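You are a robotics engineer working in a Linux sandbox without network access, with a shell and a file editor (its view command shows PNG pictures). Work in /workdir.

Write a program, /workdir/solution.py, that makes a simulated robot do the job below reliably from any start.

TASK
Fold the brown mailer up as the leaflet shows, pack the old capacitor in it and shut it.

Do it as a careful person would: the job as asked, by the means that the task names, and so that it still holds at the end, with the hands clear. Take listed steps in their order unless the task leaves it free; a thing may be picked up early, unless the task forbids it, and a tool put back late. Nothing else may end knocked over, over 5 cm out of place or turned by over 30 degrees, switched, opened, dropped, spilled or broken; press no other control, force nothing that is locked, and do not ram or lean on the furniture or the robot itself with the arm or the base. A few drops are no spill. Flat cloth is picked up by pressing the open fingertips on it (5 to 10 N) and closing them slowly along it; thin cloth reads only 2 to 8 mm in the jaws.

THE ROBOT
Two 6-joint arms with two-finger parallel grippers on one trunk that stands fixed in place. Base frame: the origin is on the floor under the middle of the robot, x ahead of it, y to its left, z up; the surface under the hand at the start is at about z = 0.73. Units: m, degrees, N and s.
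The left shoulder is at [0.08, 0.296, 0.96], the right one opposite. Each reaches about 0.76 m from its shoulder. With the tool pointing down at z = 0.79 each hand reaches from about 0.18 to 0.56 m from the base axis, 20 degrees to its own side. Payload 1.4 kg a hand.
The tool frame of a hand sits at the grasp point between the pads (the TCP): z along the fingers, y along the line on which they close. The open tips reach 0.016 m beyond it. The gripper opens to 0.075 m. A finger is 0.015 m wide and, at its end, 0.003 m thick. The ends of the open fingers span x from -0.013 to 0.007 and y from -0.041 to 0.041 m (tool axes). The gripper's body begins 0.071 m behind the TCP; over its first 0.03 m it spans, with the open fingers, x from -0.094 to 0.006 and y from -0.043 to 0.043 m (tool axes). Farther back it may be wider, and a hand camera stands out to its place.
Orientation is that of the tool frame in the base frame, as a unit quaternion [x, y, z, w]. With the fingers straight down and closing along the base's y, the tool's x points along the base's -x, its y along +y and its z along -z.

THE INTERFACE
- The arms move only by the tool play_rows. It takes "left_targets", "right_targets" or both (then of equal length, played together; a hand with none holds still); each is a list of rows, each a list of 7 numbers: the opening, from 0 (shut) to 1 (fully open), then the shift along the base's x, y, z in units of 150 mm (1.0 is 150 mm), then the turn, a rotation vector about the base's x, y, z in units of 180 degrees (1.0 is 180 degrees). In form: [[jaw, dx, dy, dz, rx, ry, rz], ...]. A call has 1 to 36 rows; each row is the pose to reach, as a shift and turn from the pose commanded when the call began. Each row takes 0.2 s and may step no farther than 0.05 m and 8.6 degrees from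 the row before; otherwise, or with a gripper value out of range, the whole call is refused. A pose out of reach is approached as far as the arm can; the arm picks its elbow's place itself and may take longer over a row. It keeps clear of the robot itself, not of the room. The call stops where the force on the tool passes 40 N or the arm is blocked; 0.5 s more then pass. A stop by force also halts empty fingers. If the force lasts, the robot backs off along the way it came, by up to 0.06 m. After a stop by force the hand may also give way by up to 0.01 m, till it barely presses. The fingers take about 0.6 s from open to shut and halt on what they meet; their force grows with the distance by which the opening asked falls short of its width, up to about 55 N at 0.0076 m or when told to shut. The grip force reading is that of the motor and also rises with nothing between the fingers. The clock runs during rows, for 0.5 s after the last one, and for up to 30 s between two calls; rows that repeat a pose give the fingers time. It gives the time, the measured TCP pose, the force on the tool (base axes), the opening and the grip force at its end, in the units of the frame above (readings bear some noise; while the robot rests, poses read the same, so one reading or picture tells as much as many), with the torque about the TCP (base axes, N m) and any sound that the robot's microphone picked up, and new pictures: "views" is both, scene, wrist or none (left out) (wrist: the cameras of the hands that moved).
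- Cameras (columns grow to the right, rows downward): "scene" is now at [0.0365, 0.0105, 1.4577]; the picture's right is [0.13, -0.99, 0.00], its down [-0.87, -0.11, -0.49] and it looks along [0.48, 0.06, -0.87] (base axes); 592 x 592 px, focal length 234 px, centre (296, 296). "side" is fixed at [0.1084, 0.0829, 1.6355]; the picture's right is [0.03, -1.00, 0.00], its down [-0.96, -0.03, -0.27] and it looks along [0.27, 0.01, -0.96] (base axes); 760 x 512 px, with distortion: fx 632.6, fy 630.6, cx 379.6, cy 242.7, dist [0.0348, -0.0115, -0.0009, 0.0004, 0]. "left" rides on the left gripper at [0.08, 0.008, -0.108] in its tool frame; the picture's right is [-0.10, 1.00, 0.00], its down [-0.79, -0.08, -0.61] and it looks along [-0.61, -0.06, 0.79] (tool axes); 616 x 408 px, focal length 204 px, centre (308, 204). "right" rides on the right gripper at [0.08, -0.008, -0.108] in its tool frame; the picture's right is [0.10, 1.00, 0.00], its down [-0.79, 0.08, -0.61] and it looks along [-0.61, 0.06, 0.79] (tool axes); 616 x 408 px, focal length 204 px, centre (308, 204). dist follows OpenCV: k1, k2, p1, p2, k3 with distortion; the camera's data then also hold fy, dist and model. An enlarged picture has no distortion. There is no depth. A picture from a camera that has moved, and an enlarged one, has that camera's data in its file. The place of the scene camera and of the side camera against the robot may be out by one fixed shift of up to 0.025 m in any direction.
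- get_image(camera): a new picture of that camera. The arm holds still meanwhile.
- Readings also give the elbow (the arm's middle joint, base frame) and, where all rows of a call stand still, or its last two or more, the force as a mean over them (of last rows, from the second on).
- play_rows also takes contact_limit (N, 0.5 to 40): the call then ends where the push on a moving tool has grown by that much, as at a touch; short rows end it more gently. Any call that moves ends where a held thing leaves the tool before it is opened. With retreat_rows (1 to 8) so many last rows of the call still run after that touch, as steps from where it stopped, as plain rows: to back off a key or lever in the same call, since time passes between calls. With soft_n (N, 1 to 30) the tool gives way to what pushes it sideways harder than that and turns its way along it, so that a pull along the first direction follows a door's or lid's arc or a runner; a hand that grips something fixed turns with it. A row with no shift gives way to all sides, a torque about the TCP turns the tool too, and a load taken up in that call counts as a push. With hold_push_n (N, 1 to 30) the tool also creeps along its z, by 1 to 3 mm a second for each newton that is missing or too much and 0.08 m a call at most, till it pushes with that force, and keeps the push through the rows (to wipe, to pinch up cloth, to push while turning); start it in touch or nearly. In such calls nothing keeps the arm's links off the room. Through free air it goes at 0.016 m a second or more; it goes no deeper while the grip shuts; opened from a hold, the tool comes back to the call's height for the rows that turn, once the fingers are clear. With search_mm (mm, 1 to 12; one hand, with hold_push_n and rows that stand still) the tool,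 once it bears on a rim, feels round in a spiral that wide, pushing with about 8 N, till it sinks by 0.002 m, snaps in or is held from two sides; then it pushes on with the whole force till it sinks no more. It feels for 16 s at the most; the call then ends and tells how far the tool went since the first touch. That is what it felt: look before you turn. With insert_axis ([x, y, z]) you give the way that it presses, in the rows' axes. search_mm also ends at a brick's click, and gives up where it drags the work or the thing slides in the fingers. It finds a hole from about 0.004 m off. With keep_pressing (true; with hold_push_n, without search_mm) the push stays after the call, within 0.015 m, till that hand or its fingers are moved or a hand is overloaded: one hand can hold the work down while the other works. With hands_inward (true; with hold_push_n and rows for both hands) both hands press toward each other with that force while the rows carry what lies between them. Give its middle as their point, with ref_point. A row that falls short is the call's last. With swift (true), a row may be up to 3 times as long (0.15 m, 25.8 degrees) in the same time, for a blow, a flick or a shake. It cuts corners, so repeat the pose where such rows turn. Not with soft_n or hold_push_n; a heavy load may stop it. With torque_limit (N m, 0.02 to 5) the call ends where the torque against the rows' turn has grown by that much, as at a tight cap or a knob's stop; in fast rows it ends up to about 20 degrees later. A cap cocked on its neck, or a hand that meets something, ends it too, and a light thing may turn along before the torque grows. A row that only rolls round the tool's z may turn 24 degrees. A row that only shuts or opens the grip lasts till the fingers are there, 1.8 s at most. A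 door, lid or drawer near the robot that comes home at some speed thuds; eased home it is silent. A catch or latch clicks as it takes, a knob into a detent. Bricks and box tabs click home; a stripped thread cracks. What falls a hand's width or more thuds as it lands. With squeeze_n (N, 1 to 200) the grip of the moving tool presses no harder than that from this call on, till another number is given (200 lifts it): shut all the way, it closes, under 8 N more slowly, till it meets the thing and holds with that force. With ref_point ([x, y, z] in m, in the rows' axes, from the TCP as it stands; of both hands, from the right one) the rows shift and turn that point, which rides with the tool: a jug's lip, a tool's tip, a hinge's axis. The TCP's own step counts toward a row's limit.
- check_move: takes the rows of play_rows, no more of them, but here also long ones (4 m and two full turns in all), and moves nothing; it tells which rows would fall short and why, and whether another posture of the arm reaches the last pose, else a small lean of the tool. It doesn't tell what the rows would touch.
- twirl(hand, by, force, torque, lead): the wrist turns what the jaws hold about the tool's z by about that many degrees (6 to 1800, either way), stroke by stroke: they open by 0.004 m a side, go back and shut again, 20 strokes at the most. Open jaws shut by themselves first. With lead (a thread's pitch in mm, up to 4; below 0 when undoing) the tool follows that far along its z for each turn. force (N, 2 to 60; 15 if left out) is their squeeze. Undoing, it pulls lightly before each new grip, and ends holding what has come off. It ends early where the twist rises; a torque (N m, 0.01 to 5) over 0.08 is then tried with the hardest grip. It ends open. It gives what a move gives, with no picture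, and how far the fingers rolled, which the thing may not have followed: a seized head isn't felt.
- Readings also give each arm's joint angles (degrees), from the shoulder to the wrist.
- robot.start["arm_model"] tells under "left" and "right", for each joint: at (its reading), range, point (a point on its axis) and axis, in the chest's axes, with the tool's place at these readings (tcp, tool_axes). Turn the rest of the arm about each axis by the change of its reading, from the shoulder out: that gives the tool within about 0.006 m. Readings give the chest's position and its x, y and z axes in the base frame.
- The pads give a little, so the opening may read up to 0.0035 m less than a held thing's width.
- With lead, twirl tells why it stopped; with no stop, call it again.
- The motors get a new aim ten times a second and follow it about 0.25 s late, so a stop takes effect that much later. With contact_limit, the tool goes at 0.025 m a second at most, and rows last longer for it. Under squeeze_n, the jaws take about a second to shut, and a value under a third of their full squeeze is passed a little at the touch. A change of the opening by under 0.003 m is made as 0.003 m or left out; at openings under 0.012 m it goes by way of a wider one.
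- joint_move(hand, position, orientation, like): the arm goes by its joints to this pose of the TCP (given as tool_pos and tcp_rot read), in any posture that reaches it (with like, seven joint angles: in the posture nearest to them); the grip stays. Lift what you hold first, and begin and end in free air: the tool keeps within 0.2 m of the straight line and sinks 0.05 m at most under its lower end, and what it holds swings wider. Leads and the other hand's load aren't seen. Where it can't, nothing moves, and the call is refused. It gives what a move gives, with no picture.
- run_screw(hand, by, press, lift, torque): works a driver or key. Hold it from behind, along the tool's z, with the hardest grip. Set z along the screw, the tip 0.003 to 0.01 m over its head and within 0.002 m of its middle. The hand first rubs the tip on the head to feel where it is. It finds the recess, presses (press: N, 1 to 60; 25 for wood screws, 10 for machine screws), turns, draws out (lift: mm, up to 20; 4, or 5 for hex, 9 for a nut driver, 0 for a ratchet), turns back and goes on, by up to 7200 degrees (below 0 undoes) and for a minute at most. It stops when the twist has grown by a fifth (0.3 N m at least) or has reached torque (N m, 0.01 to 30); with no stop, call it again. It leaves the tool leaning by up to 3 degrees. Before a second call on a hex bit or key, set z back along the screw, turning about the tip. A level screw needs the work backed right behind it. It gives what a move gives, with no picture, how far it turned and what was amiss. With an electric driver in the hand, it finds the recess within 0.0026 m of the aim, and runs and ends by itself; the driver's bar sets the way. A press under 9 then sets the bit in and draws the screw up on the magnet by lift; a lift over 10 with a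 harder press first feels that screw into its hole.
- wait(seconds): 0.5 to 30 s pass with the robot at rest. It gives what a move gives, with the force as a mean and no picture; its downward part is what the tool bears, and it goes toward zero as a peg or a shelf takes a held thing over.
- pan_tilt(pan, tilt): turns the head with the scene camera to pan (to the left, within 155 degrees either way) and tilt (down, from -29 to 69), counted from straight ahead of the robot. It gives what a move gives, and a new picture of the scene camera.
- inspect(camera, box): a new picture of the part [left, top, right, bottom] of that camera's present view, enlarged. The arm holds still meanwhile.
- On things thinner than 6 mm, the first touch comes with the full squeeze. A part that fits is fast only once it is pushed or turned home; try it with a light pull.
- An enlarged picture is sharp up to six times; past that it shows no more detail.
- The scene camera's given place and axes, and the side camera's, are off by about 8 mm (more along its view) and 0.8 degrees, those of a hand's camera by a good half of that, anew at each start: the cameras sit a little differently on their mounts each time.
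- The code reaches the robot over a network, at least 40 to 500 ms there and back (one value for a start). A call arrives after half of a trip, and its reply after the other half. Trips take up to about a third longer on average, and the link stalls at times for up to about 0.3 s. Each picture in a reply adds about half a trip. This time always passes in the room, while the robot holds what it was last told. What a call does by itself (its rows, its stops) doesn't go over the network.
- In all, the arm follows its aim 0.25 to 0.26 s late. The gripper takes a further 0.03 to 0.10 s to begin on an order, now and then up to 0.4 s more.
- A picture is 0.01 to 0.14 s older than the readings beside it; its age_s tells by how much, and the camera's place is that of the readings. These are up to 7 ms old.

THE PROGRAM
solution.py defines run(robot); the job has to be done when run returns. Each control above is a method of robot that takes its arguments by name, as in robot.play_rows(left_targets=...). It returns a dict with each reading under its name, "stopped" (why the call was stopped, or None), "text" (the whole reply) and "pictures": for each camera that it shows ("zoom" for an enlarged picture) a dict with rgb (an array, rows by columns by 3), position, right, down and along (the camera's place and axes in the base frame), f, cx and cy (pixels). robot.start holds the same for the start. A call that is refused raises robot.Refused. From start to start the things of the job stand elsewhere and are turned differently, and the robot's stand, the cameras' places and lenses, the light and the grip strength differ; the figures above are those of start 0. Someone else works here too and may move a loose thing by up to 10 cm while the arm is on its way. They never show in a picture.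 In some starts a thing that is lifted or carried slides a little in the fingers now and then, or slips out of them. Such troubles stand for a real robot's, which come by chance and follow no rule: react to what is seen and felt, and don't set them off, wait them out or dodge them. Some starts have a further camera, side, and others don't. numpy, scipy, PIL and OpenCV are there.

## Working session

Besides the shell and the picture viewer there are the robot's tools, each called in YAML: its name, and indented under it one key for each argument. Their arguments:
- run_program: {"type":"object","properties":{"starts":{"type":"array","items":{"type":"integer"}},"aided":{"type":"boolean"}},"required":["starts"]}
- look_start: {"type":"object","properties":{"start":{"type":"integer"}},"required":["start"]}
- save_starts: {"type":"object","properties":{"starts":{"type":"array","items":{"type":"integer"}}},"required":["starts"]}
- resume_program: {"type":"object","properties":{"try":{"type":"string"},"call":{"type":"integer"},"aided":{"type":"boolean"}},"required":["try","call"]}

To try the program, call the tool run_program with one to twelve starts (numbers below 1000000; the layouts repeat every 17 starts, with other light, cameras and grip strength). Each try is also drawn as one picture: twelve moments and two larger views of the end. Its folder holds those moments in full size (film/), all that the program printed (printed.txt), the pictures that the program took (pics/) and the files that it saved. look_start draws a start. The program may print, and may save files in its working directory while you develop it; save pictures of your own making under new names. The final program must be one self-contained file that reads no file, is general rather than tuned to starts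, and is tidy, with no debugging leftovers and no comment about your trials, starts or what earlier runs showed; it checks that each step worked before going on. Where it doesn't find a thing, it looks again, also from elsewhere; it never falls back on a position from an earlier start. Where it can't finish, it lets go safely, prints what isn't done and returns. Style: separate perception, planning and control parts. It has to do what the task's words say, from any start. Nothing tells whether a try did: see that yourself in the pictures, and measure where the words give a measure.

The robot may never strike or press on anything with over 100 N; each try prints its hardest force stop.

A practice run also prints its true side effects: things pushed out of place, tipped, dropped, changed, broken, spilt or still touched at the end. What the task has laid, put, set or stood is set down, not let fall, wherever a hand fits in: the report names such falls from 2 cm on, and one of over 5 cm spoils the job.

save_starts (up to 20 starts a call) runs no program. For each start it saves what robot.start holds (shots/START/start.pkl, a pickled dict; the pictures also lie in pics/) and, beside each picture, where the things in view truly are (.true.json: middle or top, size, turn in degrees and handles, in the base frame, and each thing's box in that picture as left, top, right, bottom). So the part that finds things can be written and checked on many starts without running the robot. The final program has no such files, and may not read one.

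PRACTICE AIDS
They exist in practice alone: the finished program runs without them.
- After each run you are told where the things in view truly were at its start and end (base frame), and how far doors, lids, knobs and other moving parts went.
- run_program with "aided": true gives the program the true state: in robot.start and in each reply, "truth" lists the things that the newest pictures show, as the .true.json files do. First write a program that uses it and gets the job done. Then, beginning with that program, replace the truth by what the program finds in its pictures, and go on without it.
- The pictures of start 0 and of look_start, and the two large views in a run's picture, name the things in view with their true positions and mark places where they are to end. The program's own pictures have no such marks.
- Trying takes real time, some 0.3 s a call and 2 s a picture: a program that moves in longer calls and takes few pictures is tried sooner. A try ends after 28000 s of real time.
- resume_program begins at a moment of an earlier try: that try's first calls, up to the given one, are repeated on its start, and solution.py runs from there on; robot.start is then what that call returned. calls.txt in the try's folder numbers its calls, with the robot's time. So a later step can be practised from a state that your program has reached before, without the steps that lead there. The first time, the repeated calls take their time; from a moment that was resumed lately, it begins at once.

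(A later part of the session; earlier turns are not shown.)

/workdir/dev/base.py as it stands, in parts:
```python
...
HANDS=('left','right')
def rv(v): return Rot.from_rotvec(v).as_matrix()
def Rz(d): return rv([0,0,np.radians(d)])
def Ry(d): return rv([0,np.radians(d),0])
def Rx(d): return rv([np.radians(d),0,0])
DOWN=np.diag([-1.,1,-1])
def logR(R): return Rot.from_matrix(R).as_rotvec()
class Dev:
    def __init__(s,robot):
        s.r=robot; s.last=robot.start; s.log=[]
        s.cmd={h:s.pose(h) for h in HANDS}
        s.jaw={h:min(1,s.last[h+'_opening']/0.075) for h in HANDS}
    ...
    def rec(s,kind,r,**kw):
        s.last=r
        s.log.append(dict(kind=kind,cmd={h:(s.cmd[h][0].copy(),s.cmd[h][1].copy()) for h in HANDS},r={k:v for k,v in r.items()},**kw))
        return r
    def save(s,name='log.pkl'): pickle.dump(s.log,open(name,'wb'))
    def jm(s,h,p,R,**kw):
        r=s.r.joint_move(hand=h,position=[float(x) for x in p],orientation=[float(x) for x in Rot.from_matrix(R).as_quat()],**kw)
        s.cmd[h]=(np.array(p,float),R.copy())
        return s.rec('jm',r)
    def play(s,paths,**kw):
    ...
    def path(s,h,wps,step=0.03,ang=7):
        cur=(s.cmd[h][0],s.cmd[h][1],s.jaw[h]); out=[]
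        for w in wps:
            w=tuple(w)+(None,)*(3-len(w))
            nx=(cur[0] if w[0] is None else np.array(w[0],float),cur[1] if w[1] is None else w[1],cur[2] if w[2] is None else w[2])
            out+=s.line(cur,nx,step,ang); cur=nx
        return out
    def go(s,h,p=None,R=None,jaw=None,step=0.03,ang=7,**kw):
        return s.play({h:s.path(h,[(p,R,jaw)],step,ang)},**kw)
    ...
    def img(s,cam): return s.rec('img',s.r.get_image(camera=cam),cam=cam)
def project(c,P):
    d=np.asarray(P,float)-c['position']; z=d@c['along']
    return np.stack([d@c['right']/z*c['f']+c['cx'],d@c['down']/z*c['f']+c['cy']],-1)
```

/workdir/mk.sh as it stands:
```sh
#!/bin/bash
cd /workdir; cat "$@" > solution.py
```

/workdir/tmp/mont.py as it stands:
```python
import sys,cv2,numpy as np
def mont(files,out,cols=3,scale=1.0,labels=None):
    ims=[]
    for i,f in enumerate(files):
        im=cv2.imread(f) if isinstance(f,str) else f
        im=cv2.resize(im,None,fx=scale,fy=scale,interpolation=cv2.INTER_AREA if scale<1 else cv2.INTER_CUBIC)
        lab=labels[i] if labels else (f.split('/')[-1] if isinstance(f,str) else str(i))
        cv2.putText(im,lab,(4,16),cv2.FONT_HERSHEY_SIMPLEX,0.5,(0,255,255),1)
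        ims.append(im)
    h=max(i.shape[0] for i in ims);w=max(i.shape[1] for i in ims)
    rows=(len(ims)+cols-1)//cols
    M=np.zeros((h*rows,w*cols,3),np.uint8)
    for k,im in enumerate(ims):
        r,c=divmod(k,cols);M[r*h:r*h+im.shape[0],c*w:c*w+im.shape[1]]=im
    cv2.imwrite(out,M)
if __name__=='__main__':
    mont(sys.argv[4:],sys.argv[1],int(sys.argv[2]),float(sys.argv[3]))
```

run_program:
  starts: [12]

```text
start 12: the program ran to its end; ended at 13 s after 12 calls; force stops 0; side effects: none; picture: runs/004_start12/film.png
truly, at the start (base frame, m): brown mailer middle [0.408, -0.046, 0.731], turned -96.0 degrees; old capacitor middle [0.505, -0.298, 0.746], turned -76.0 degrees; brown mailer inside top [0.412, -0.046, 0.733], turned -96.0 degrees; brown mailer left front ear middle [0.343, 0.076, 0.731], turned to -0.0 degrees (shut 90.0, open 0.0); brown mailer left outer wall middle [0.421, 0.073, 0.731], turned to -0.0 degrees (shut 90.0, open 0.0); brown mailer front wall middle [0.329, -0.037, 0.731], turned to 0.0 degrees (shut 90.0, open 0.0); brown mailer left wall top middle [0.424, 0.101, 0.731], turned to 0.0 degrees (shut 90.0, open 0.0); brown mailer left inner wall middle [0.427, 0.129, 0.731], turned to 0.0 degrees (shut 90.0, open 0.0); brown mailer left back ear middle [0.498, 0.059, 0.731], turned to 0.0 degrees (shut 90.0, open 0.0); brown mailer right inner wall middle [0.389, -0.221, 0.731], turned to 0.0 degrees (shut 90.0, open 0.0); brown mailer right front ear middle [0.318, -0.15, 0.731], turned to -0.0 degrees (shut 90.0, open 0.0); brown mailer right wall top middle [0.392, -0.193, 0.731], turned to 0.0 degrees (shut 90.0, open 0.0); brown mailer back wall middle [0.487, -0.054, 0.731], turned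 to -0.0 degrees (shut 90.0, open 0.0); brown mailer right outer wall middle [0.395, -0.164, 0.731], turned to -0.0 degrees (shut 90.0, open 0.0); brown mailer right back ear middle [0.473, -0.167, 0.731], turned to 0.0 degrees (shut 90.0, open 0.0); brown mailer left lid wing middle [0.577, 0.037, 0.731], turned to 0.0 degrees (shut 90.0, open 0.0)
truly, at the end (base frame, m): brown mailer middle [0.408, -0.046, 0.731], turned -96.0 degrees; old capacitor middle [0.505, -0.298, 0.746], turned -76.0 degrees; brown mailer inside top [0.412, -0.046, 0.733], turned -96.0 degrees; brown mailer front wall middle [0.329, -0.037, 0.731], turned to 0.0 degrees (shut 90.0, open 0.0); brown mailer right front ear middle [0.318, -0.15, 0.731], turned to -0.0 degrees (shut 90.0, open 0.0); brown mailer right outer wall middle [0.395, -0.164, 0.731], turned to -0.0 degrees (shut 90.0, open 0.0); brown mailer left front ear middle [0.343, 0.076, 0.731], turned to -0.0 degrees (shut 90.0, open 0.0); brown mailer right wall top middle [0.392, -0.193, 0.731], turned to 0.0 degrees (shut 90.0, open 0.0); brown mailer right inner wall middle [0.389, -0.221, 0.731], turned to 0.0 degrees (shut 90.0, open 0.0); brown mailer left outer wall middle [0.421, 0.073, 0.731], turned to -0.0 degrees (shut 90.0, open 0.0); brown mailer left inner wall middle [0.427, 0.129, 0.731], turned to 0.0 degrees (shut 90.0, open 0.0); brown mailer back wall middle [0.487, -0.054, 0.731], turned to -0.0 degrees (shut 90.0, open 0.0); brown mailer right back ear middle [0.473, -0.167, 0.731], turned to 0.0 degrees (shut 90.0, open 0.0); brown mailer left wall top middle [0.424, 0.101, 0.731], turned to 0.0 degrees (shut 90.0, open 0.0); brown mailer left back ear middle [0.498, 0.059, 0.731], turned to 0.0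 degrees (shut 90.0, open 0.0); brown mailer lid middle [0.565, -0.063, 0.731], turned to -0.0 degrees (shut 90.0, open 0.0)
truly, parts that move: brown mailer left front ear turns from 90 (shut) to 0 (open) degrees: -0 at the start, -0 to -0 on the way, -0 at the end; brown mailer left outer wall turns from 90 (shut) to 0 (open) degrees: -0 at the start, -0 to -0 on the way, -0 at the end; brown mailer front wall turns from 90 (shut) to 0 (open) degrees: 0 at the start, 0 to 0 on the way, 0 at the end; brown mailer left wall top turns from 90 (shut) to 0 (open) degrees: 0 at the start, 0 to 0 on the way, 0 at the end; brown mailer left inner wall turns from 90 (shut) to 0 (open) degrees: 0 at the start, 0 to 0 on the way, 0 at the end; brown mailer left back ear turns from 90 (shut) to 0 (open) degrees: 0 at the start, 0 to 0 on the way, 0 at the end; brown mailer right inner wall turns from 90 (shut) to 0 (open) degrees: 0 at the start, 0 to 0 on the way, 0 at the end; brown mailer right front ear turns from 90 (shut) to 0 (open) degrees: -0 at the start, -0 to -0 on the way, -0 at the end
time_s: 1.5
left_tool_pos: [0.3045, 0.3499, 0.9986]
left_tcp_rot: [-0.001, 1.0, 0.003, 0.002]
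left_wrist_force: [3.9, -0.3, 1.7]
left_ft_torque: [0.07, -0.04, 0.05]
left_opening: 0.075
left_grasp_force: 0.0
left_joint angles: [-9.7, 4.3, 0.0, 95.8, 79.6, 90.3, -9.6]
left_elbow: [0.0991, 0.307, 1.222
[ 4.5 -0.1 -1.4  0.3 -0.2  0.1]
[ 4.7 -0.1  0.5 -0.2 -0.3 -0.7] [17.1, -15.5, 0.0, 160.9, -55.3, 38.2, 60.0]
time_s: 6.4
left_tool_pos: [0.304, 0.3501, 0.9983]
left_tcp_rot: [-0.002, 1.0, 0.003, 0.001]
left_wrist_force: [3.9, 0.3, -0.3]
left_mean force: [3.14, 0.14, 1.34]
left_ft_torque: [-0.01, -0.04, 0.0]
left_opening: 0.075
left_grasp_force: 0.0
left_joint angles: [-9.7, 4.3, 0.0, 95.9, 79.6, 90.3, -9.6]
left_elbow: [0.0991, 0.307, 1.2229]
right_tool_pos: [0.2849, -0.0689, 1.0254]
right_tcp_rot: [-0.056, 0.704, 0.639, 0.304]
right_wrist_force: [1.4, -1.0, 1.9]
right_mean force: [2.06, 0.23, 0.57]
right_ft_torque: [-0.02, 0.0, -0.01]
right_opening: 0.0
right_grasp_force: 35.7
right_joint angles: [17.1, -15.8, 0.0, 161.2, -55.6, 38.0, 60.2]
right_elbow: [0.01, -0.315, 1.2141]
right joints allow a turn about the tool's z of: [50.0, -160.0]
chest position: [0.0, 0.0001, 0.9598]
chest axes: [[1.0, 0.0, 0.0], [0.0, 1.0, 0.0], [0.0, 0.0, 1.0]]
head pan, tilt: [-20.4, 60.3]
[ 1.5  0.8  4.   0.5 -0.2 -0. ] [30.0, -35.4, 0.0, 165.4, -40.7, 50.4, -29.3]
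```

```bash
cd /workdir; ls runs/004_start12 runs/004_start12/pics | tr '\n' ' '; python3 tmp/mont.py tmp/a.png 3 0.9 runs/004_start12/pics/*zoom.png runs/004_start12/pics/012_right.png
```

```text
runs/004_start12: calls.txt film film.png log.pkl pics printed.txt solution.py  runs/004_start12/pics: 000_left.json 000_left.png 000_right.json 000_right.png 000_scene.json 000_scene.png 000_side.json 000_side.png 004_zoom.json 004_zoom.png 007_zoom.json 007_zoom.png 010_zoom.json 010_zoom.png 013_zoom.json 013_zoom.png 014_right.json 014_right.png [ WARN:0@0.065] global loadsave.cpp:275 findDecoder imread_('runs/004_start12/pics/012_right.png'): can't open/read file: check file path/integrity
Traceback (most recent call last):
  File "/workdir/tmp/mont.py", line 17, in <module>
    mont(sys.argv[4:],sys.argv[1],int(sys.argv[2]),float(sys.argv[3]))
    ~~~~^^^^^^^^^^^^^^^^^^^^^^^^^^^^^^^^^^^^^^^^^^^^^^^^^^^^^^^^^^^^^^
  File "/workdir/tmp/mont.py", line 6, in mont
    im=cv2.resize(im,None,fx=scale,fy=scale,interpolation=cv2.INTER_AREA if scale<1 else cv2.INTER_CUBIC)
cv2.error: OpenCV(4.12.0) /io/opencv/modules/imgproc/src/resize.cpp:4208: error: (-215:Assertion failed) !ssize.empty() in function 'resize'
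```

View /workdir/tmp/a.png

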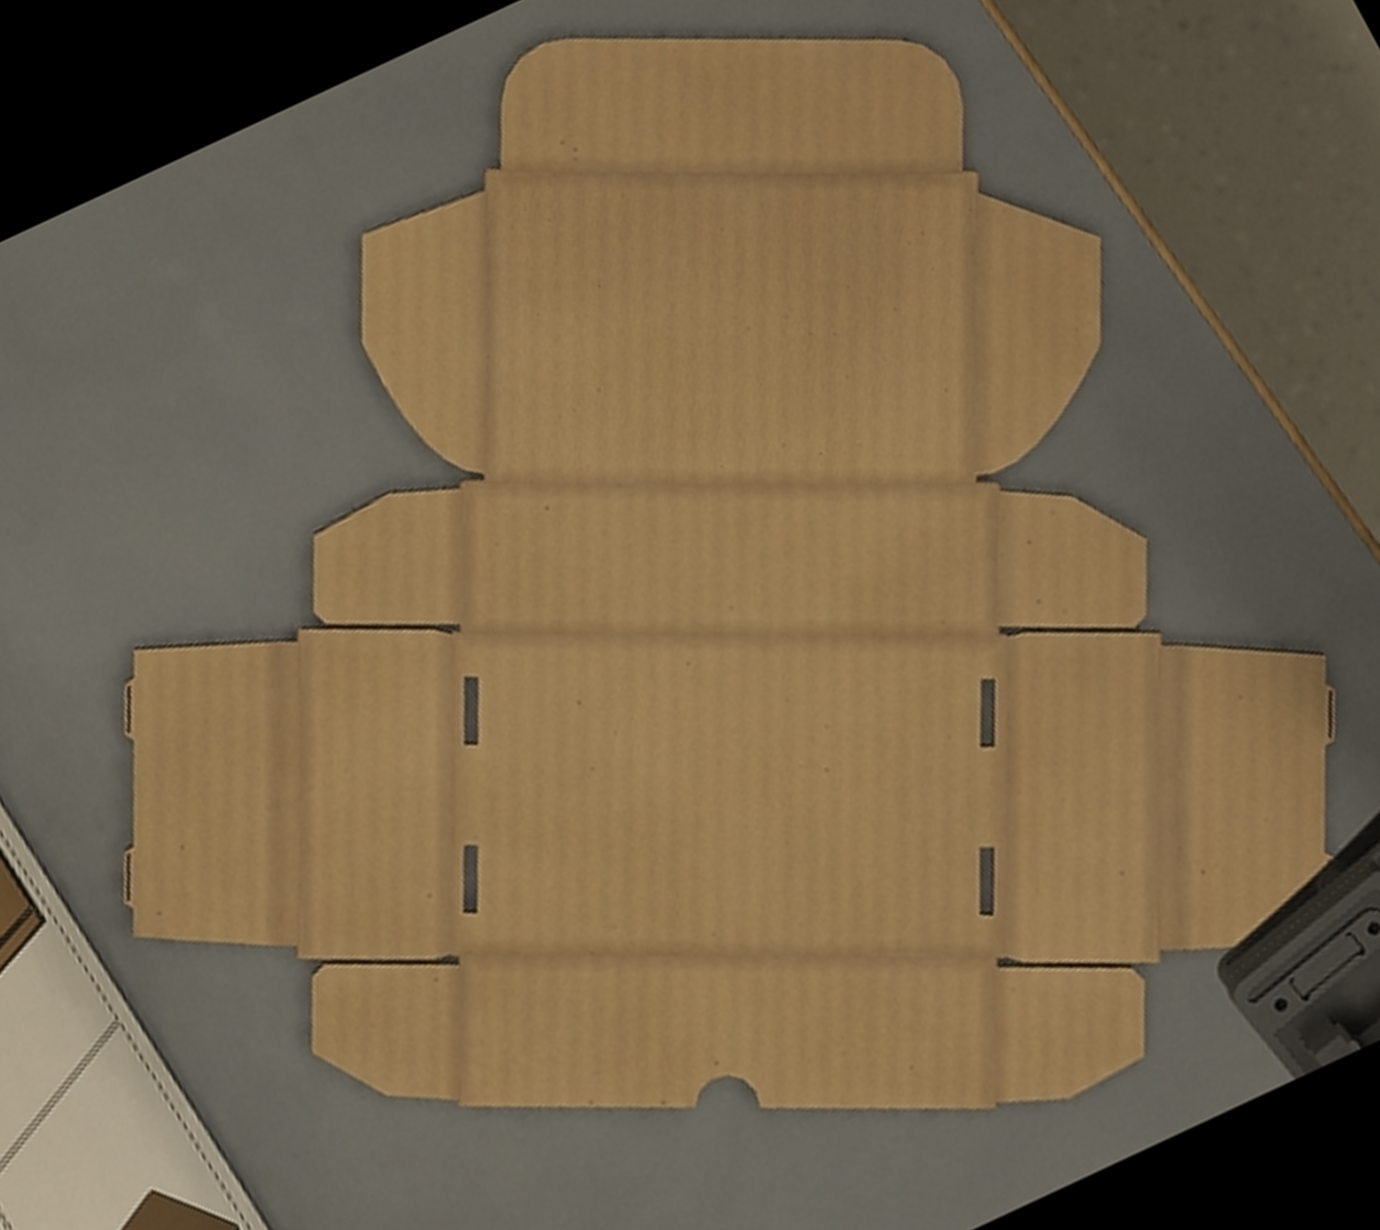

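```bash
cd /workdir; rm tmp/a.png; python3 tmp/mont.py tmp/a.png 3 0.9 runs/004_start12/pics/*zoom.png runs/004_start12/pics/014_right.png
```

```text
(no output)
```

View /workdir/tmp/a.png

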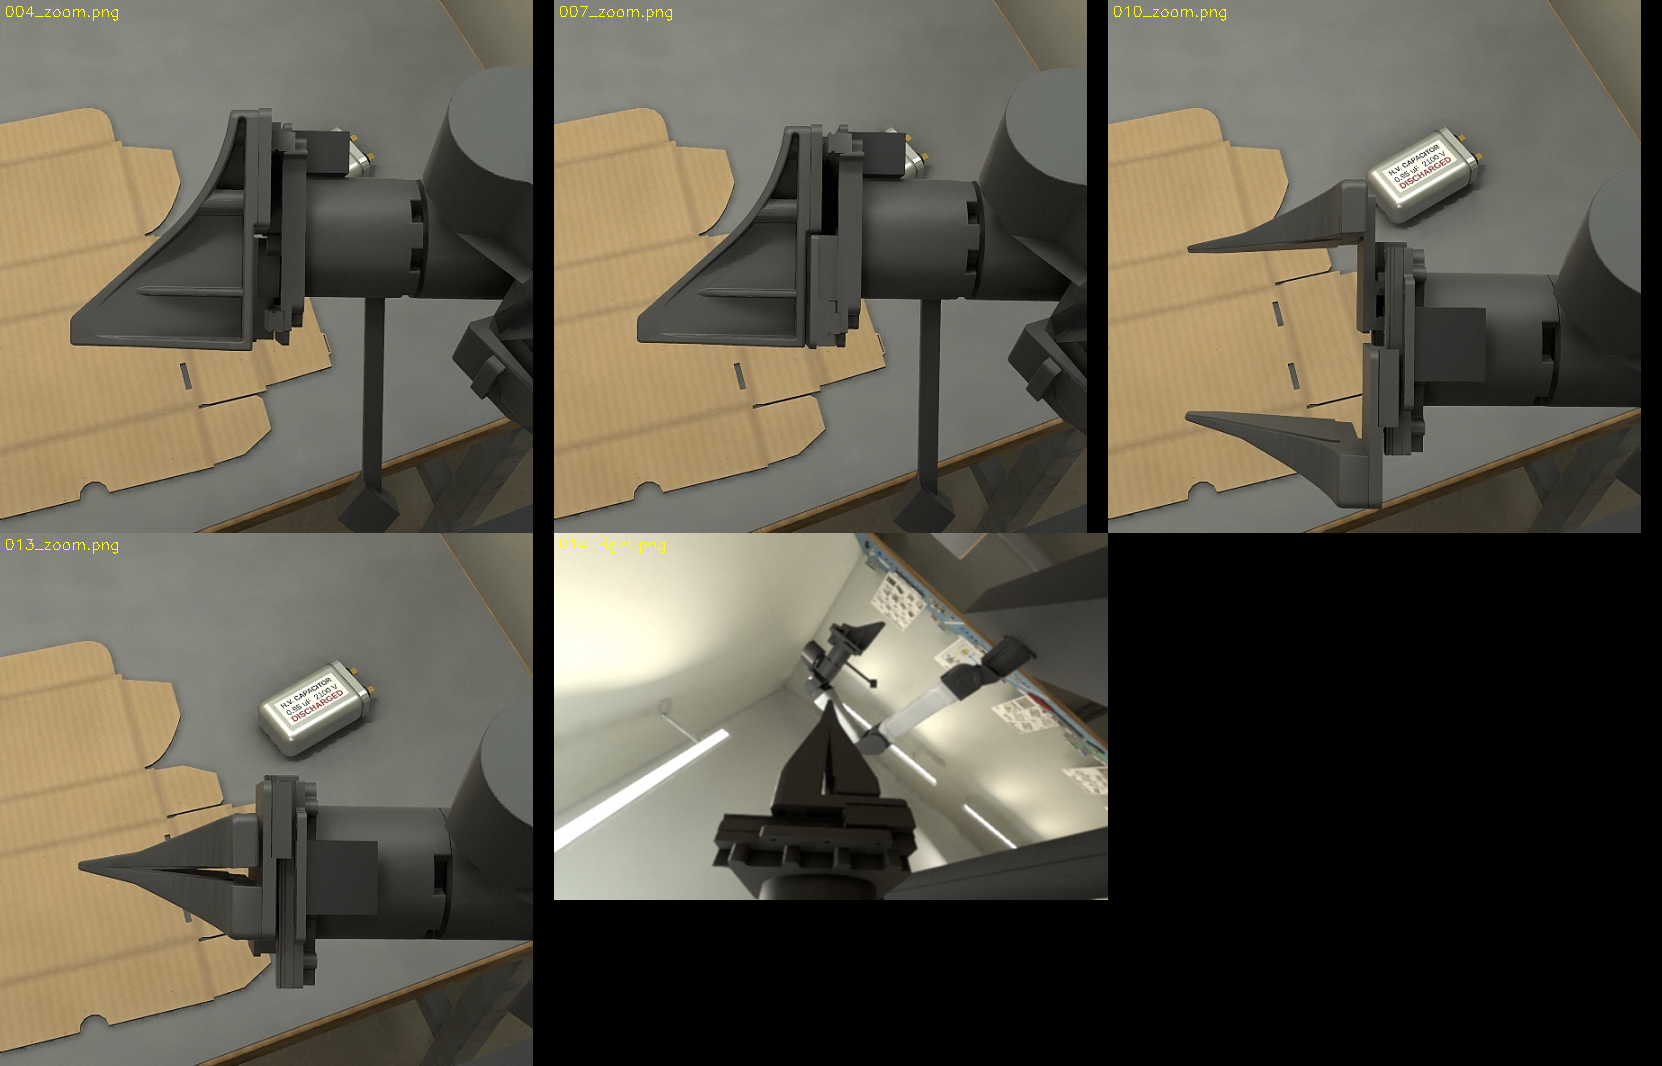

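```bash
cd /workdir
cat > dev/kin.py <<'E'
def axis_rot(a,t):
    x,y,z=a; c,s=np.cos(t),np.sin(t); C=1-c
    return np.array([[c+x*x*C,x*y*C-z*s,x*z*C+y*s],[x*y*C+z*s,c+y*y*C,y*z*C-x*s],[x*z*C-y*s,y*z*C+x*s,c+z*z*C]])
def rotvec(R):
    v=np.array([R[2,1]-R[1,2],R[0,2]-R[2,0],R[1,0]-R[0,1]])/2; s=np.linalg.norm(v); c=(np.trace(R)-1)/2
    if s<1e-6 and c<0: return logR(R)
    return v if s<1e-9 else v/s*np.arctan2(s,c)
class Chain:
    USED=[0,1,3,4,5,6]
    def __init__(s,start,h):
        m=start['arm_model'][h]; U=s.USED
        o=np.array([0,0,round(start['chest position'][2],3)])
        s.at=np.radians(m['at'])[U]; s.lim=np.radians(m['range'])[U]
        s.pt=np.array(m['point'])[U]+o; s.ax=np.array(m['axis'])[U]; s.ax/=np.linalg.norm(s.ax,axis=1)[:,None]
        s.tcp=np.array(m['tcp'])+o
        u,_,vt=np.linalg.svd(np.array(m['tool_axes']).T); s.R=u@vt
    def fk(s,q,full=False):
        R=np.eye(3); t=np.zeros(3); P=[];A=[];F=[]
        for i in range(6):
            P.append(R@s.pt[i]+t); A.append(R@s.ax[i])
            Ri=axis_rot(s.ax[i],q[i]-s.at[i]); t=t+R@(s.pt[i]-Ri@s.pt[i]); R=R@Ri; F.append((R,t))
        p=R@s.tcp+t
        if full: return p,R@s.R,np.array(P),np.array(A),F
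        return p,R@s.R
    def jac(s,q):
        p,R,P,A,_=s.fk(q,True)
        return p,R,np.vstack([np.cross(A,p-P).T,A.T])
    def ik(s,p,R,q=None,it=40,clip=True):
        q=np.array(s.at if q is None else q,float)
        for _ in range(it):
            p1,R1,J=s.jac(q); e=np.r_[p-p1,0.2*rotvec(R@R1.T)]
            if np.linalg.norm(e)<2e-5: break
            J[3:]*=0.2
            d=np.linalg.solve(J.T@J+1e-5*np.eye(6),J.T@e)
            q=q+d*min(1,0.5/np.abs(d).max())
            if clip: q=np.clip(q,s.lim[:,0],s.lim[:,1])
        return q,np.linalg.norm(e)
def joints(r,h): return np.radians(r[h+'_joint angles'])[Chain.USED]
E
cat > dev/flat.py <<'E'
HALF=[(0,-95),(5.5,-96.3),(9.3,-100),(10.6,-105.2),(90,-105.2),(90,-103.5),(115.5,-102.5),(140,-88),(140,-62),(136,-57.5),(136,-55.5),(145,-55.5),(145,-52),(201,-49),(201,-38),(204,-37),(204,-20),(201,-19),
(201,19),(204,20),(204,37),(201,38),(201,49),(145,52),(145,55.5),(136,55.5),(136,57.5),(140,62),(140,87.5),(115.5,102),(90,103.5),(90,105),(83,105),(83,108),(92,110),(103,119.5),(115,135),(124.5,152),(124.5,188),(83,203),(83,210),(78,210),(78,233),(76.3,241.4),(71.6,248.6),(64.4,253.3),(56,255),(0,255)]
OUTLINE=np.array(HALF+[(-x,y) for x,y in HALF[-2:0:-1]],float)/1000
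SLOTS=[np.array([(sx*87.2+a,sy*28.3+b) for a,b in ((-2.3,-11.2),(-2.3,11.2),(2.3,11.2),(2.3,-11.2))])/1000 for sx in(-1,1) for sy in(-1,1)]
def edge_samples(polys,step=0.004):
    P=[];T=[]
    for poly in polys:
        for a,b in zip(poly,np.roll(poly,-1,0)):
            L=np.linalg.norm(b-a)
            if L<0.007: continue
            n=max(1,int((L-0.003)/step))
            for k in range(n): P.append(a+(b-a)*(0.0015+(L-0.003)*(k+.5)/n)/L); T.append((b-a)/L)
    return np.array(P),np.array(T)
def brownness(rgb):
    f=cv2.GaussianBlur(rgb.astype('f4'),(0,0),0.7)
    return (f[...,0]-f[...,2])/(f[...,0]+f[...,2]+30), f
def sample(im,uv): return cv2.remap(im,uv[...,0].astype('f4'),uv[...,1].astype('f4'),cv2.INTER_LINEAR,borderMode=cv2.BORDER_CONSTANT,borderValue=np.nan)
def fit_flat(pic,Rw,tw,draw=None,ranges=(30,20,12,8,5,3,3)):
    """pose of the blank (in the picture's nominal base frame)"""
    B,f=brownness(pic['rgb']); RB=f[...,0]-f[...,2]; Y=f.mean(2)
    P,T=edge_samples([OUTLINE]+SLOTS); N=np.c_[T[:,1],-T[:,0]]
    P=np.c_[P,np.full(len(P),0.0015)];T=np.c_[T,0*T[:,0]];N=np.c_[N,0*N[:,0]]
    cam=np.array(pic['position']); C=np.array([pic['right'],pic['down'],pic['along']])
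    for rg in ranges:
        Q=P.copy()
        facing=((cam-(P@Rw.T+tw))*(N@Rw.T)).sum(1)>0
        Q[facing,2]=-0.0015
        W=Q@Rw.T+tw; uv=project(pic,W); t=project(pic,W+1e-3*T@Rw.T)-uv; t/=np.linalg.norm(t,axis=1)[:,None]
        n=np.c_[t[:,1],-t[:,0]]; n*=np.sign((n*(project(pic,W+1e-3*N@Rw.T)-uv)).sum(1))[:,None]
        s=np.arange(-rg-3,rg+3.01,0.5); U=uv[:,None]+s[None,:,None]*n[:,None]
        b=sample(B,U); y=sample(Y,U)
        g=np.nan_to_num(b[:,:-6]-b[:,6:]); g[np.nan_to_num(y[:,6:])<45]=0
        k=g.argmax(1); ok=(g.max(1)>0.06)&(k>0)&(k<g.shape[1]-1)&(((W-cam)@C[2])>0.03)
        i=np.arange(len(k)); km=np.clip(k,1,g.shape[1]-2)
        a,m,c=g[i,km-1],g[i,km],g[i,km+1]
        d=s[km+3]+0.25*np.clip((a-c)/(a-2*m+c-1e-9),-1,1)
        J=np.zeros((len(P),6))
        for j in range(6):
            e=np.eye(3)[j%3]*1e-4
            J[:,j]=((project(pic,W+(e if j<3 else np.cross(e,W-tw)))-uv)*n).sum(1)/1e-4
        x=np.zeros(6)
        for _ in range(8):
            res=d-J@x; w=ok/(1+(res/max(0.7,rg/5))**2)
            x=np.linalg.solve(J.T@(J*w[:,None])+np.diag([1e3]*3+[1e2]*3),J.T@(w*d))
        tw=tw+x[:3]; Rw=rv(x[3:])@Rw
    res=d-J@x; good=ok&(abs(res)<1.5)
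    if draw is not None:
        im=pic['rgb'][...,::-1].copy()
        for u,gd in zip(uv,good):
            if abs(u).max()<3000: cv2.circle(im,tuple(int(v) for v in u.round()),1,(0,255,0) if gd else (0,0,255),-1)
        draw.append(im)
    return Rw,tw,good.sum(),res[good].std()
E
cat > tmp/t1.py <<'E'
exec(open('dev/base.py').read());exec(open('dev/kin.py').read());exec(open('dev/flat.py').read())
import json,sys;sys.path.insert(0,'tmp');from mont import mont
st=pickle.load(open('shots/12/start.pkl','rb'));L=pickle.load(open('runs/004_start12/log.pkl','rb'))
for h in HANDS:
    K=Chain(st,h)
    for e in L[:8:3]:
        r=e['r'];p,R=K.fk(joints(r,h));print(h,(p-r[h+'_tool_pos'])*1000,np.degrees(logR(R@Rot.from_quat(r[h+'_tcp_rot']).as_matrix().T)))
draw=[]
for i in range(17):
    st=pickle.load(open(f'shots/{i}/start.pkl','rb'))
    m=json.load(open(f'shots/{i}/pics/000_scene.true.json'))['things'][0]
    R0=Rz(m['yaw']);t0=np.array(m['centre'])+[0,0,0.0005]
    for c in ('left',):
        pic=st['pictures'][c]
        R,t,n,sd=fit_flat(pic,R0,t0,draw)
        # true = D * read
        DR=R0@R.T; tcp=np.array(st[c+'_tool_pos'])
        print(i,c,n,round(sd,2),'rot',np.degrees(logR(DR)).round(1),'tcp',((DR@(tcp-t)+t0-tcp)*1000).round(1),'cam',((DR@(pic['position']-t)+t0-pic['position'])*1000).round(1))
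mont(draw[:12],'tmp/a.png',3,0.8)
E
python3 tmp/t1.py
```

```text
left [-0.0873  0.2231  0.2408] [ 0.0061 -0.0107 -0.0143]Traceback (most recent call last):
  File "/workdir/tmp/t1.py", line 7, in <module>
    r=e['r'];p,R=K.fk(joints(r,h));print(h,(p-r[h+'_tool_pos'])*1000,np.degrees(logR(R@Rot.from_quat(r[h+'_tcp_rot']).as_matrix().T)))
                      ~~~~~~^^^^^
  File "<string>", line 38, in joints
KeyError: 'left_joint angles'
```

View /workdir/tmp/a.png

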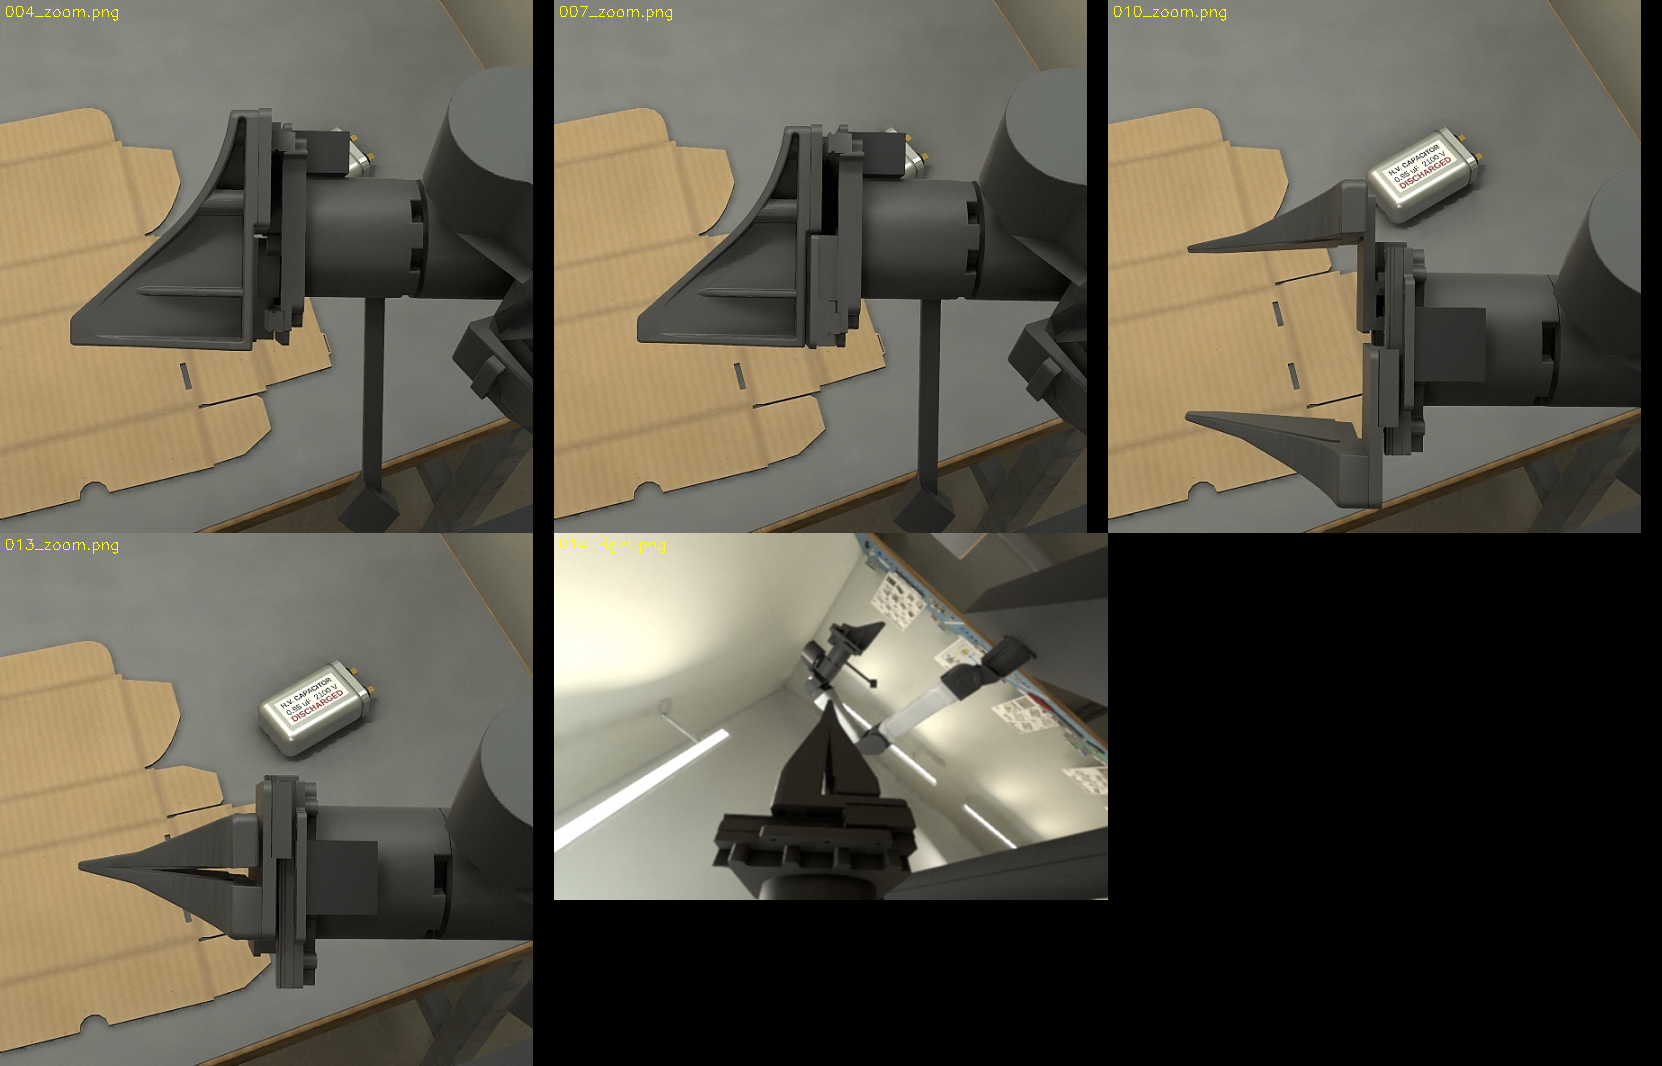

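```bash
cd /workdir; rm tmp/a.png; sed -i 's/for e in L\[:8:3\]:/for e in [e for e in L if e["kind"]=="jm"]:/' tmp/t1.py
sed -i 's/        s.last=r$/        s.last={**s.last,**r}/' dev/base.py; python3 tmp/t1.py
```

```text
left [-0.0873  0.2231  0.2408] [ 0.0061 -0.0107 -0.0143]
left [0.3127 0.0231 0.4408] [ 0.0065 -0.1249 -0.1293]
left [ 0.2387  0.2829 -0.1246] [-0.0105 -0.0264 -0.0293]
right [-0.3083 -0.1935  0.0168] [0.0327 0.0634 0.0029]
right [ 0.3495 -0.0659  0.1587] [ 0.0415  0.073  -0.0074]
right [0.04   0.1443 0.0771] [-0.0322 -0.0433  0.0731]
0 left 314 0.32 rot [0.7 0.4 1.7] tcp [ 0.6  4.1 -5.3] cam [ 1.1  0.4 -4.7]
1 left 267 0.38 rot [-2.7 -1.   4.8] tcp [1.7 3.6 1.2] cam [-1.1  1.8 -0.8]
2 left 264 0.3 rot [ 1.4  1.3 -1.4] tcp [1.8 3.1 2.7] cam [4.4 2.5 4.7]
3 left 271 0.38 rot [-2.1 -0.8  1. ] tcp [ 0.8 -1.2  2.3] cam [-0.8  1.4  0.8]
4 left 260 0.36 rot [-0.3  0.5 -3.3] tcp [-0.   5.4 -1.5] cam [ 1.7 10.6 -0.9]
5 left 233 0.31 rot [-1.7 -0.1 -1.4] tcp [-1.  -4.5  6.2] cam [-0.9  0.7  5.7]
6 left 279 0.38 rot [-0.3  1.   0.8] tcp [0.4 3.9 2.1] cam [2.1 3.3 3.4]
7 left 301 0.35 rot [ 2.4 -2.3 -0.2] tcp [-3.5  6.   0.9] cam [-7.7  1.8 -2.1]
8 left 253 0.32 rot [ 2.  -1.1 -0. ] tcp [ 6.7  1.1 -4.9] cam [ 4.5 -2.5 -6.3]
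9 left 265 0.36 rot [ 0.6  0.1 -3.2] tcp [ 4.9  3.2 -2.4] cam [ 5.7  6.5 -2.1]
10 left 273 0.37 rot [-0.  -2.4 -1.3] tcp [-6.9 -2.2  3.4] cam [-11.1  -0.3  -0. ]
11 left 175 0.32 rot [ 1.  -1.4  0.8] tcp [-1.9  6.4  2.6] cam [-4.6  3.4  0.6]
12 left 287 0.41 rot [ 0.5 -0.5 -0.2] tcp [-2.6 -6.6  1.1] cam [-3.6 -7.2  0.4]
13 left 258 0.35 rot [ 2.4 -1.4 -3. ] tcp [-6.7  5.9  7.4] cam [-9.   5.7  5.7]
14 left 289 0.33 rot [0.7 3.9 1.7] tcp [-0.   1.4  1.3] cam [ 7.2 -2.2  6.7]
15 left 293 0.37 rot [1.5 0.3 2.5] tcp [-2.2 -0.2 -5.1] cam [-1.7 -6.6 -4.4]
16 left 297 0.41 rot [-2.9 -1.7 -0.3] tcp [-5.  -3.1 -6.9] cam [-8.   2.7 -9.9]
```

```bash
cd /workdir; cat > dev/e2.py <<'E'
def run(robot):
    D=Dev(robot); rng=np.random.default_rng(1)
    m=[t for t in robot.start['truth'] if t['name']=='brown mailer'][0]; c=np.array(m['centre'])
    for h,sg in (('left',1),('right',-1)):
        D.jm(h,[0.3,sg*0.35,0.98],DOWN)
    for h,sg in (('left',1),('right',-1)):
        K=Chain(robot.start,h); n=0
        while n<22:
            p=c+[rng.uniform(-.1,.05),rng.uniform(-.12,.12),rng.uniform(0.05,0.16)]
            az=np.degrees(np.arctan2(p[1]-sg*0.3,p[0]-0.06))
            R=Rz(az)@Ry(rng.uniform(-45,10))@Rx(rng.uniform(-35,35))@Rz(rng.uniform(-95,95))@DOWN
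            q,e=K.ik(p,R,joints(D.last,h))
            if e>1e-3 or (np.minimum(q-K.lim[:,0],K.lim[:,1]-q)<0.1).any(): continue
            if (p+R@[0.09,0,-0.115])[2]<0.79: continue
            n+=1
            D.play({h:D.path(h,[(p,R,n%2)])},views='none')
            D.rec('wait',robot.wait(seconds=0.5)); D.img(h)
        D.go(h,[0.3,sg*0.35,0.98],DOWN)
    D.save()
E
./mk.sh dev/base.py dev/kin.py dev/e2.py
```

```text
(no output)
```

run_program:
  starts: [12,15]
  aided: true

```text
start 12: the program ran to its end; ended at 221 s after 136 calls; force stops 0; side effects: none; picture: runs/005_start12/film.png
truly, at the start (base frame, m): brown mailer middle [0.408, -0.046, 0.731], turned -96.0 degrees; old capacitor middle [0.505, -0.298, 0.746], turned -76.0 degrees; brown mailer inside top [0.412, -0.046, 0.733], turned -96.0 degrees; brown mailer left front ear middle [0.343, 0.076, 0.731], turned to -0.0 degrees (shut 90.0, open 0.0); brown mailer left outer wall middle [0.421, 0.073, 0.731], turned to -0.0 degrees (shut 90.0, open 0.0); brown mailer front wall middle [0.329, -0.037, 0.731], turned to 0.0 degrees (shut 90.0, open 0.0); brown mailer left wall top middle [0.424, 0.101, 0.731], turned to 0.0 degrees (shut 90.0, open 0.0); brown mailer left inner wall middle [0.427, 0.129, 0.731], turned to 0.0 degrees (shut 90.0, open 0.0); brown mailer left back ear middle [0.498, 0.059, 0.731], turned to 0.0 degrees (shut 90.0, open 0.0); brown mailer right inner wall middle [0.389, -0.221, 0.731], turned to 0.0 degrees (shut 90.0, open 0.0); brown mailer right front ear middle [0.318, -0.15, 0.731], turned to -0.0 degrees (shut 90.0, open 0.0); brown mailer right wall top middle [0.392, -0.193, 0.731], turned to 0.0 degrees (shut 90.0, open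 0.0); brown mailer back wall middle [0.487, -0.054, 0.731], turned to -0.0 degrees (shut 90.0, open 0.0); brown mailer right outer wall middle [0.395, -0.164, 0.731], turned to -0.0 degrees (shut 90.0, open 0.0); brown mailer right back ear middle [0.473, -0.167, 0.731], turned to 0.0 degrees (shut 90.0, open 0.0); brown mailer left lid wing middle [0.577, 0.037, 0.731], turned to 0.0 degrees (shut 90.0, open 0.0)
truly, at the end (base frame, m): brown mailer middle [0.408, -0.046, 0.731], turned -96.0 degrees; old capacitor middle [0.505, -0.298, 0.746], turned -76.0 degrees; brown mailer inside top [0.412, -0.046, 0.733], turned -96.0 degrees; brown mailer right inner wall middle [0.389, -0.221, 0.731], turned to 0.0 degrees (shut 90.0, open 0.0); brown mailer right wall top middle [0.392, -0.193, 0.731], turned to 0.0 degrees (shut 90.0, open 0.0); brown mailer right front ear middle [0.318, -0.15, 0.731], turned to -0.0 degrees (shut 90.0, open 0.0); brown mailer right outer wall middle [0.395, -0.164, 0.731], turned to -0.0 degrees (shut 90.0, open 0.0); brown mailer left inner wall middle [0.427, 0.129, 0.731], turned to 0.0 degrees (shut 90.0, open 0.0); brown mailer right back ear middle [0.473, -0.167, 0.731], turned to 0.0 degrees (shut 90.0, open 0.0); brown mailer left wall top middle [0.424, 0.101, 0.731], turned to 0.0 degrees (shut 90.0, open 0.0); brown mailer left front ear middle [0.343, 0.076, 0.731], turned to -0.0 degrees (shut 90.0, open 0.0); brown mailer left outer wall middle [0.421, 0.073, 0.731], turned to -0.0 degrees (shut 90.0, open 0.0); brown mailer front wall middle [0.329, -0.037, 0.731], turned to 0.0 degrees (shut 90.0, open 0.0); brown mailer right lid wing middle [0.555, -0.163, 0.731], turned to 0.0 degrees (shut 90.0, open 0.0);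 brown mailer left back ear middle [0.498, 0.059, 0.731], turned to 0.0 degrees (shut 90.0, open 0.0); brown mailer back wall middle [0.487, -0.054, 0.731], turned to -0.0 degrees (shut 90.0, open 0.0)
truly, parts that move: brown mailer left front ear turns from 90 (shut) to 0 (open) degrees: -0 at the start, -0 to -0 on the way, -0 at the end; brown mailer left outer wall turns from 90 (shut) to 0 (open) degrees: -0 at the start, -0 to -0 on the way, -0 at the end; brown mailer front wall turns from 90 (shut) to 0 (open) degrees: 0 at the start, 0 to 0 on the way, 0 at the end; brown mailer left wall top turns from 90 (shut) to 0 (open) degrees: 0 at the start, 0 to 0 on the way, 0 at the end; brown mailer left inner wall turns from 90 (shut) to 0 (open) degrees: 0 at the start, 0 to 0 on the way, 0 at the end; brown mailer left back ear turns from 90 (shut) to 0 (open) degrees: 0 at the start, 0 to 0 on the way, 0 at the end; brown mailer right inner wall turns from 90 (shut) to 0 (open) degrees: 0 at the start, 0 to 0 on the way, 0 at the end; brown mailer right front ear turns from 90 (shut) to 0 (open) degrees: -0 at the start, -0 to -0 on the way, -0 at the end

start 15: the program ran to its end; ended at 196 s after 136 calls; force stops 0; side effects: none; picture: runs/005_start15/film.png
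truly, at the start (base frame, m): brown mailer middle [0.375, 0.099, 0.731], turned -66.0 degrees; old capacitor middle [0.405, -0.228, 0.746], turned -160.0 degrees; brown mailer inside top [0.379, 0.101, 0.733], turned -66.0 degrees; brown mailer left outer wall middle [0.328, 0.209, 0.731], turned to -0.0 degrees (shut 90.0, open 0.0); brown mailer left wall top middle [0.316, 0.235, 0.731], turned to 0.0 degrees (shut 90.0, open 0.0); brown mailer left inner wall middle [0.305, 0.261, 0.731], turned to 0.0 degrees (shut 90.0, open 0.0); brown mailer left back ear middle [0.402, 0.235, 0.731], turned to 0.0 degrees (shut 90.0, open 0.0); brown mailer right front ear middle [0.349, -0.036, 0.731], turned to -0.0 degrees (shut 90.0, open 0.0); brown mailer left front ear middle [0.258, 0.172, 0.731], turned to -0.0 degrees (shut 90.0, open 0.0); brown mailer back wall middle [0.448, 0.131, 0.731], turned to -0.0 degrees (shut 90.0, open 0.0); brown mailer right wall top middle [0.434, -0.036, 0.731], turned to 0.0 degrees (shut 90.0, open 0.0); brown mailer right inner wall middle [0.446, -0.062, 0.731], turned to 0.0 degrees (shut 90.0, open 0.0); brown mailer right outer wall middle [0.423, -0.01, 0.731], turned to -0.0 degrees (shut 90.0, open 0.0); brown mailer front wall middle [0.303, 0.068, 0.731], turned to 0.0 degrees (shut 90.0, open 0.0); brown mailer left lid wing middle [0.481, 0.255, 0.731], turned to 0.0 degrees (shut 90.0, open 0.0); brown mailer lid middle [0.52, 0.162, 0.731], turned to -0.0 degrees (shut 90.0, open 0.0)
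truly, at the end (base frame, m): brown mailer middle [0.375, 0.099, 0.731], turned -66.0 degrees; old capacitor middle [0.405, -0.228, 0.746], turned -160.0 degrees; brown mailer inside top [0.379, 0.101, 0.733], turned -66.0 degrees; brown mailer left inner wall middle [0.305, 0.261, 0.731], turned to 0.0 degrees (shut 90.0, open 0.0); brown mailer left wall top middle [0.316, 0.235, 0.731], turned to 0.0 degrees (shut 90.0, open 0.0); brown mailer left outer wall middle [0.328, 0.209, 0.731], turned to -0.0 degrees (shut 90.0, open 0.0); brown mailer left back ear middle [0.402, 0.235, 0.731], turned to 0.0 degrees (shut 90.0, open 0.0); brown mailer left front ear middle [0.258, 0.172, 0.731], turned to -0.0 degrees (shut 90.0, open 0.0); brown mailer left lid wing middle [0.481, 0.255, 0.731], turned to 0.0 degrees (shut 90.0, open 0.0); brown mailer back wall middle [0.448, 0.131, 0.731], turned to -0.0 degrees (shut 90.0, open 0.0); brown mailer front wall middle [0.303, 0.068, 0.731], turned to 0.0 degrees (shut 90.0, open 0.0); brown mailer lid middle [0.52, 0.162, 0.731], turned to -0.0 degrees (shut 90.0, open 0.0); brown mailer right front ear middle [0.349, -0.036, 0.731], turned to -0.0 degrees (shut 90.0, open 0.0); brown mailer right inner wall middle [0.446, -0.062, 0.731], turned to 0.0 degrees (shut 90.0, open 0.0); brown mailer tuck flap middle [0.588, 0.192, 0.731], turned to -0.0 degrees (shut 90.0, open 0.0); brown mailer right wall top middle [0.434, -0.036, 0.731], turned to 0.0 degrees (shut 90.0, open 0.0)
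truly, parts that move: brown mailer left outer wall turns from 90 (shut) to 0 (open) degrees: -0 at the start, -0 to -0 on the way, -0 at the end; brown mailer left wall top turns from 90 (shut) to 0 (open) degrees: 0 at the start, 0 to 0 on the way, 0 at the end; brown mailer left inner wall turns from 90 (shut) to 0 (open) degrees: 0 at the start, 0 to 0 on the way, 0 at the end; brown mailer left back ear turns from 90 (shut) to 0 (open) degrees: 0 at the start, 0 to 0 on the way, 0 at the end; brown mailer right front ear turns from 90 (shut) to 0 (open) degrees: -0 at the start, -0 to -0 on the way, -0 at the end; brown mailer left front ear turns from 90 (shut) to 0 (open) degrees: -0 at the start, -0 to -0 on the way, -0 at the end; brown mailer back wall turns from 90 (shut) to 0 (open) degrees: -0 at the start, -0 to -0 on the way, -0 at the end; brown mailer right wall top turns from 90 (shut) to 0 (open) degrees: 0 at the start, 0 to 0 on the way, 0 at the end
STOP stopped in row 21 (right hand): the arm was blocked (arm near the robot's body); the commanded pose is now the measured one
STOP stopped in row 22 (right hand): the arm was blocked (hand on the robot's body); the commanded pose is now the measured one
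```

```bash
ls /workdir/runs
```

```text
002_start1
003_start1
004_start12
005_start12
005_start15
```

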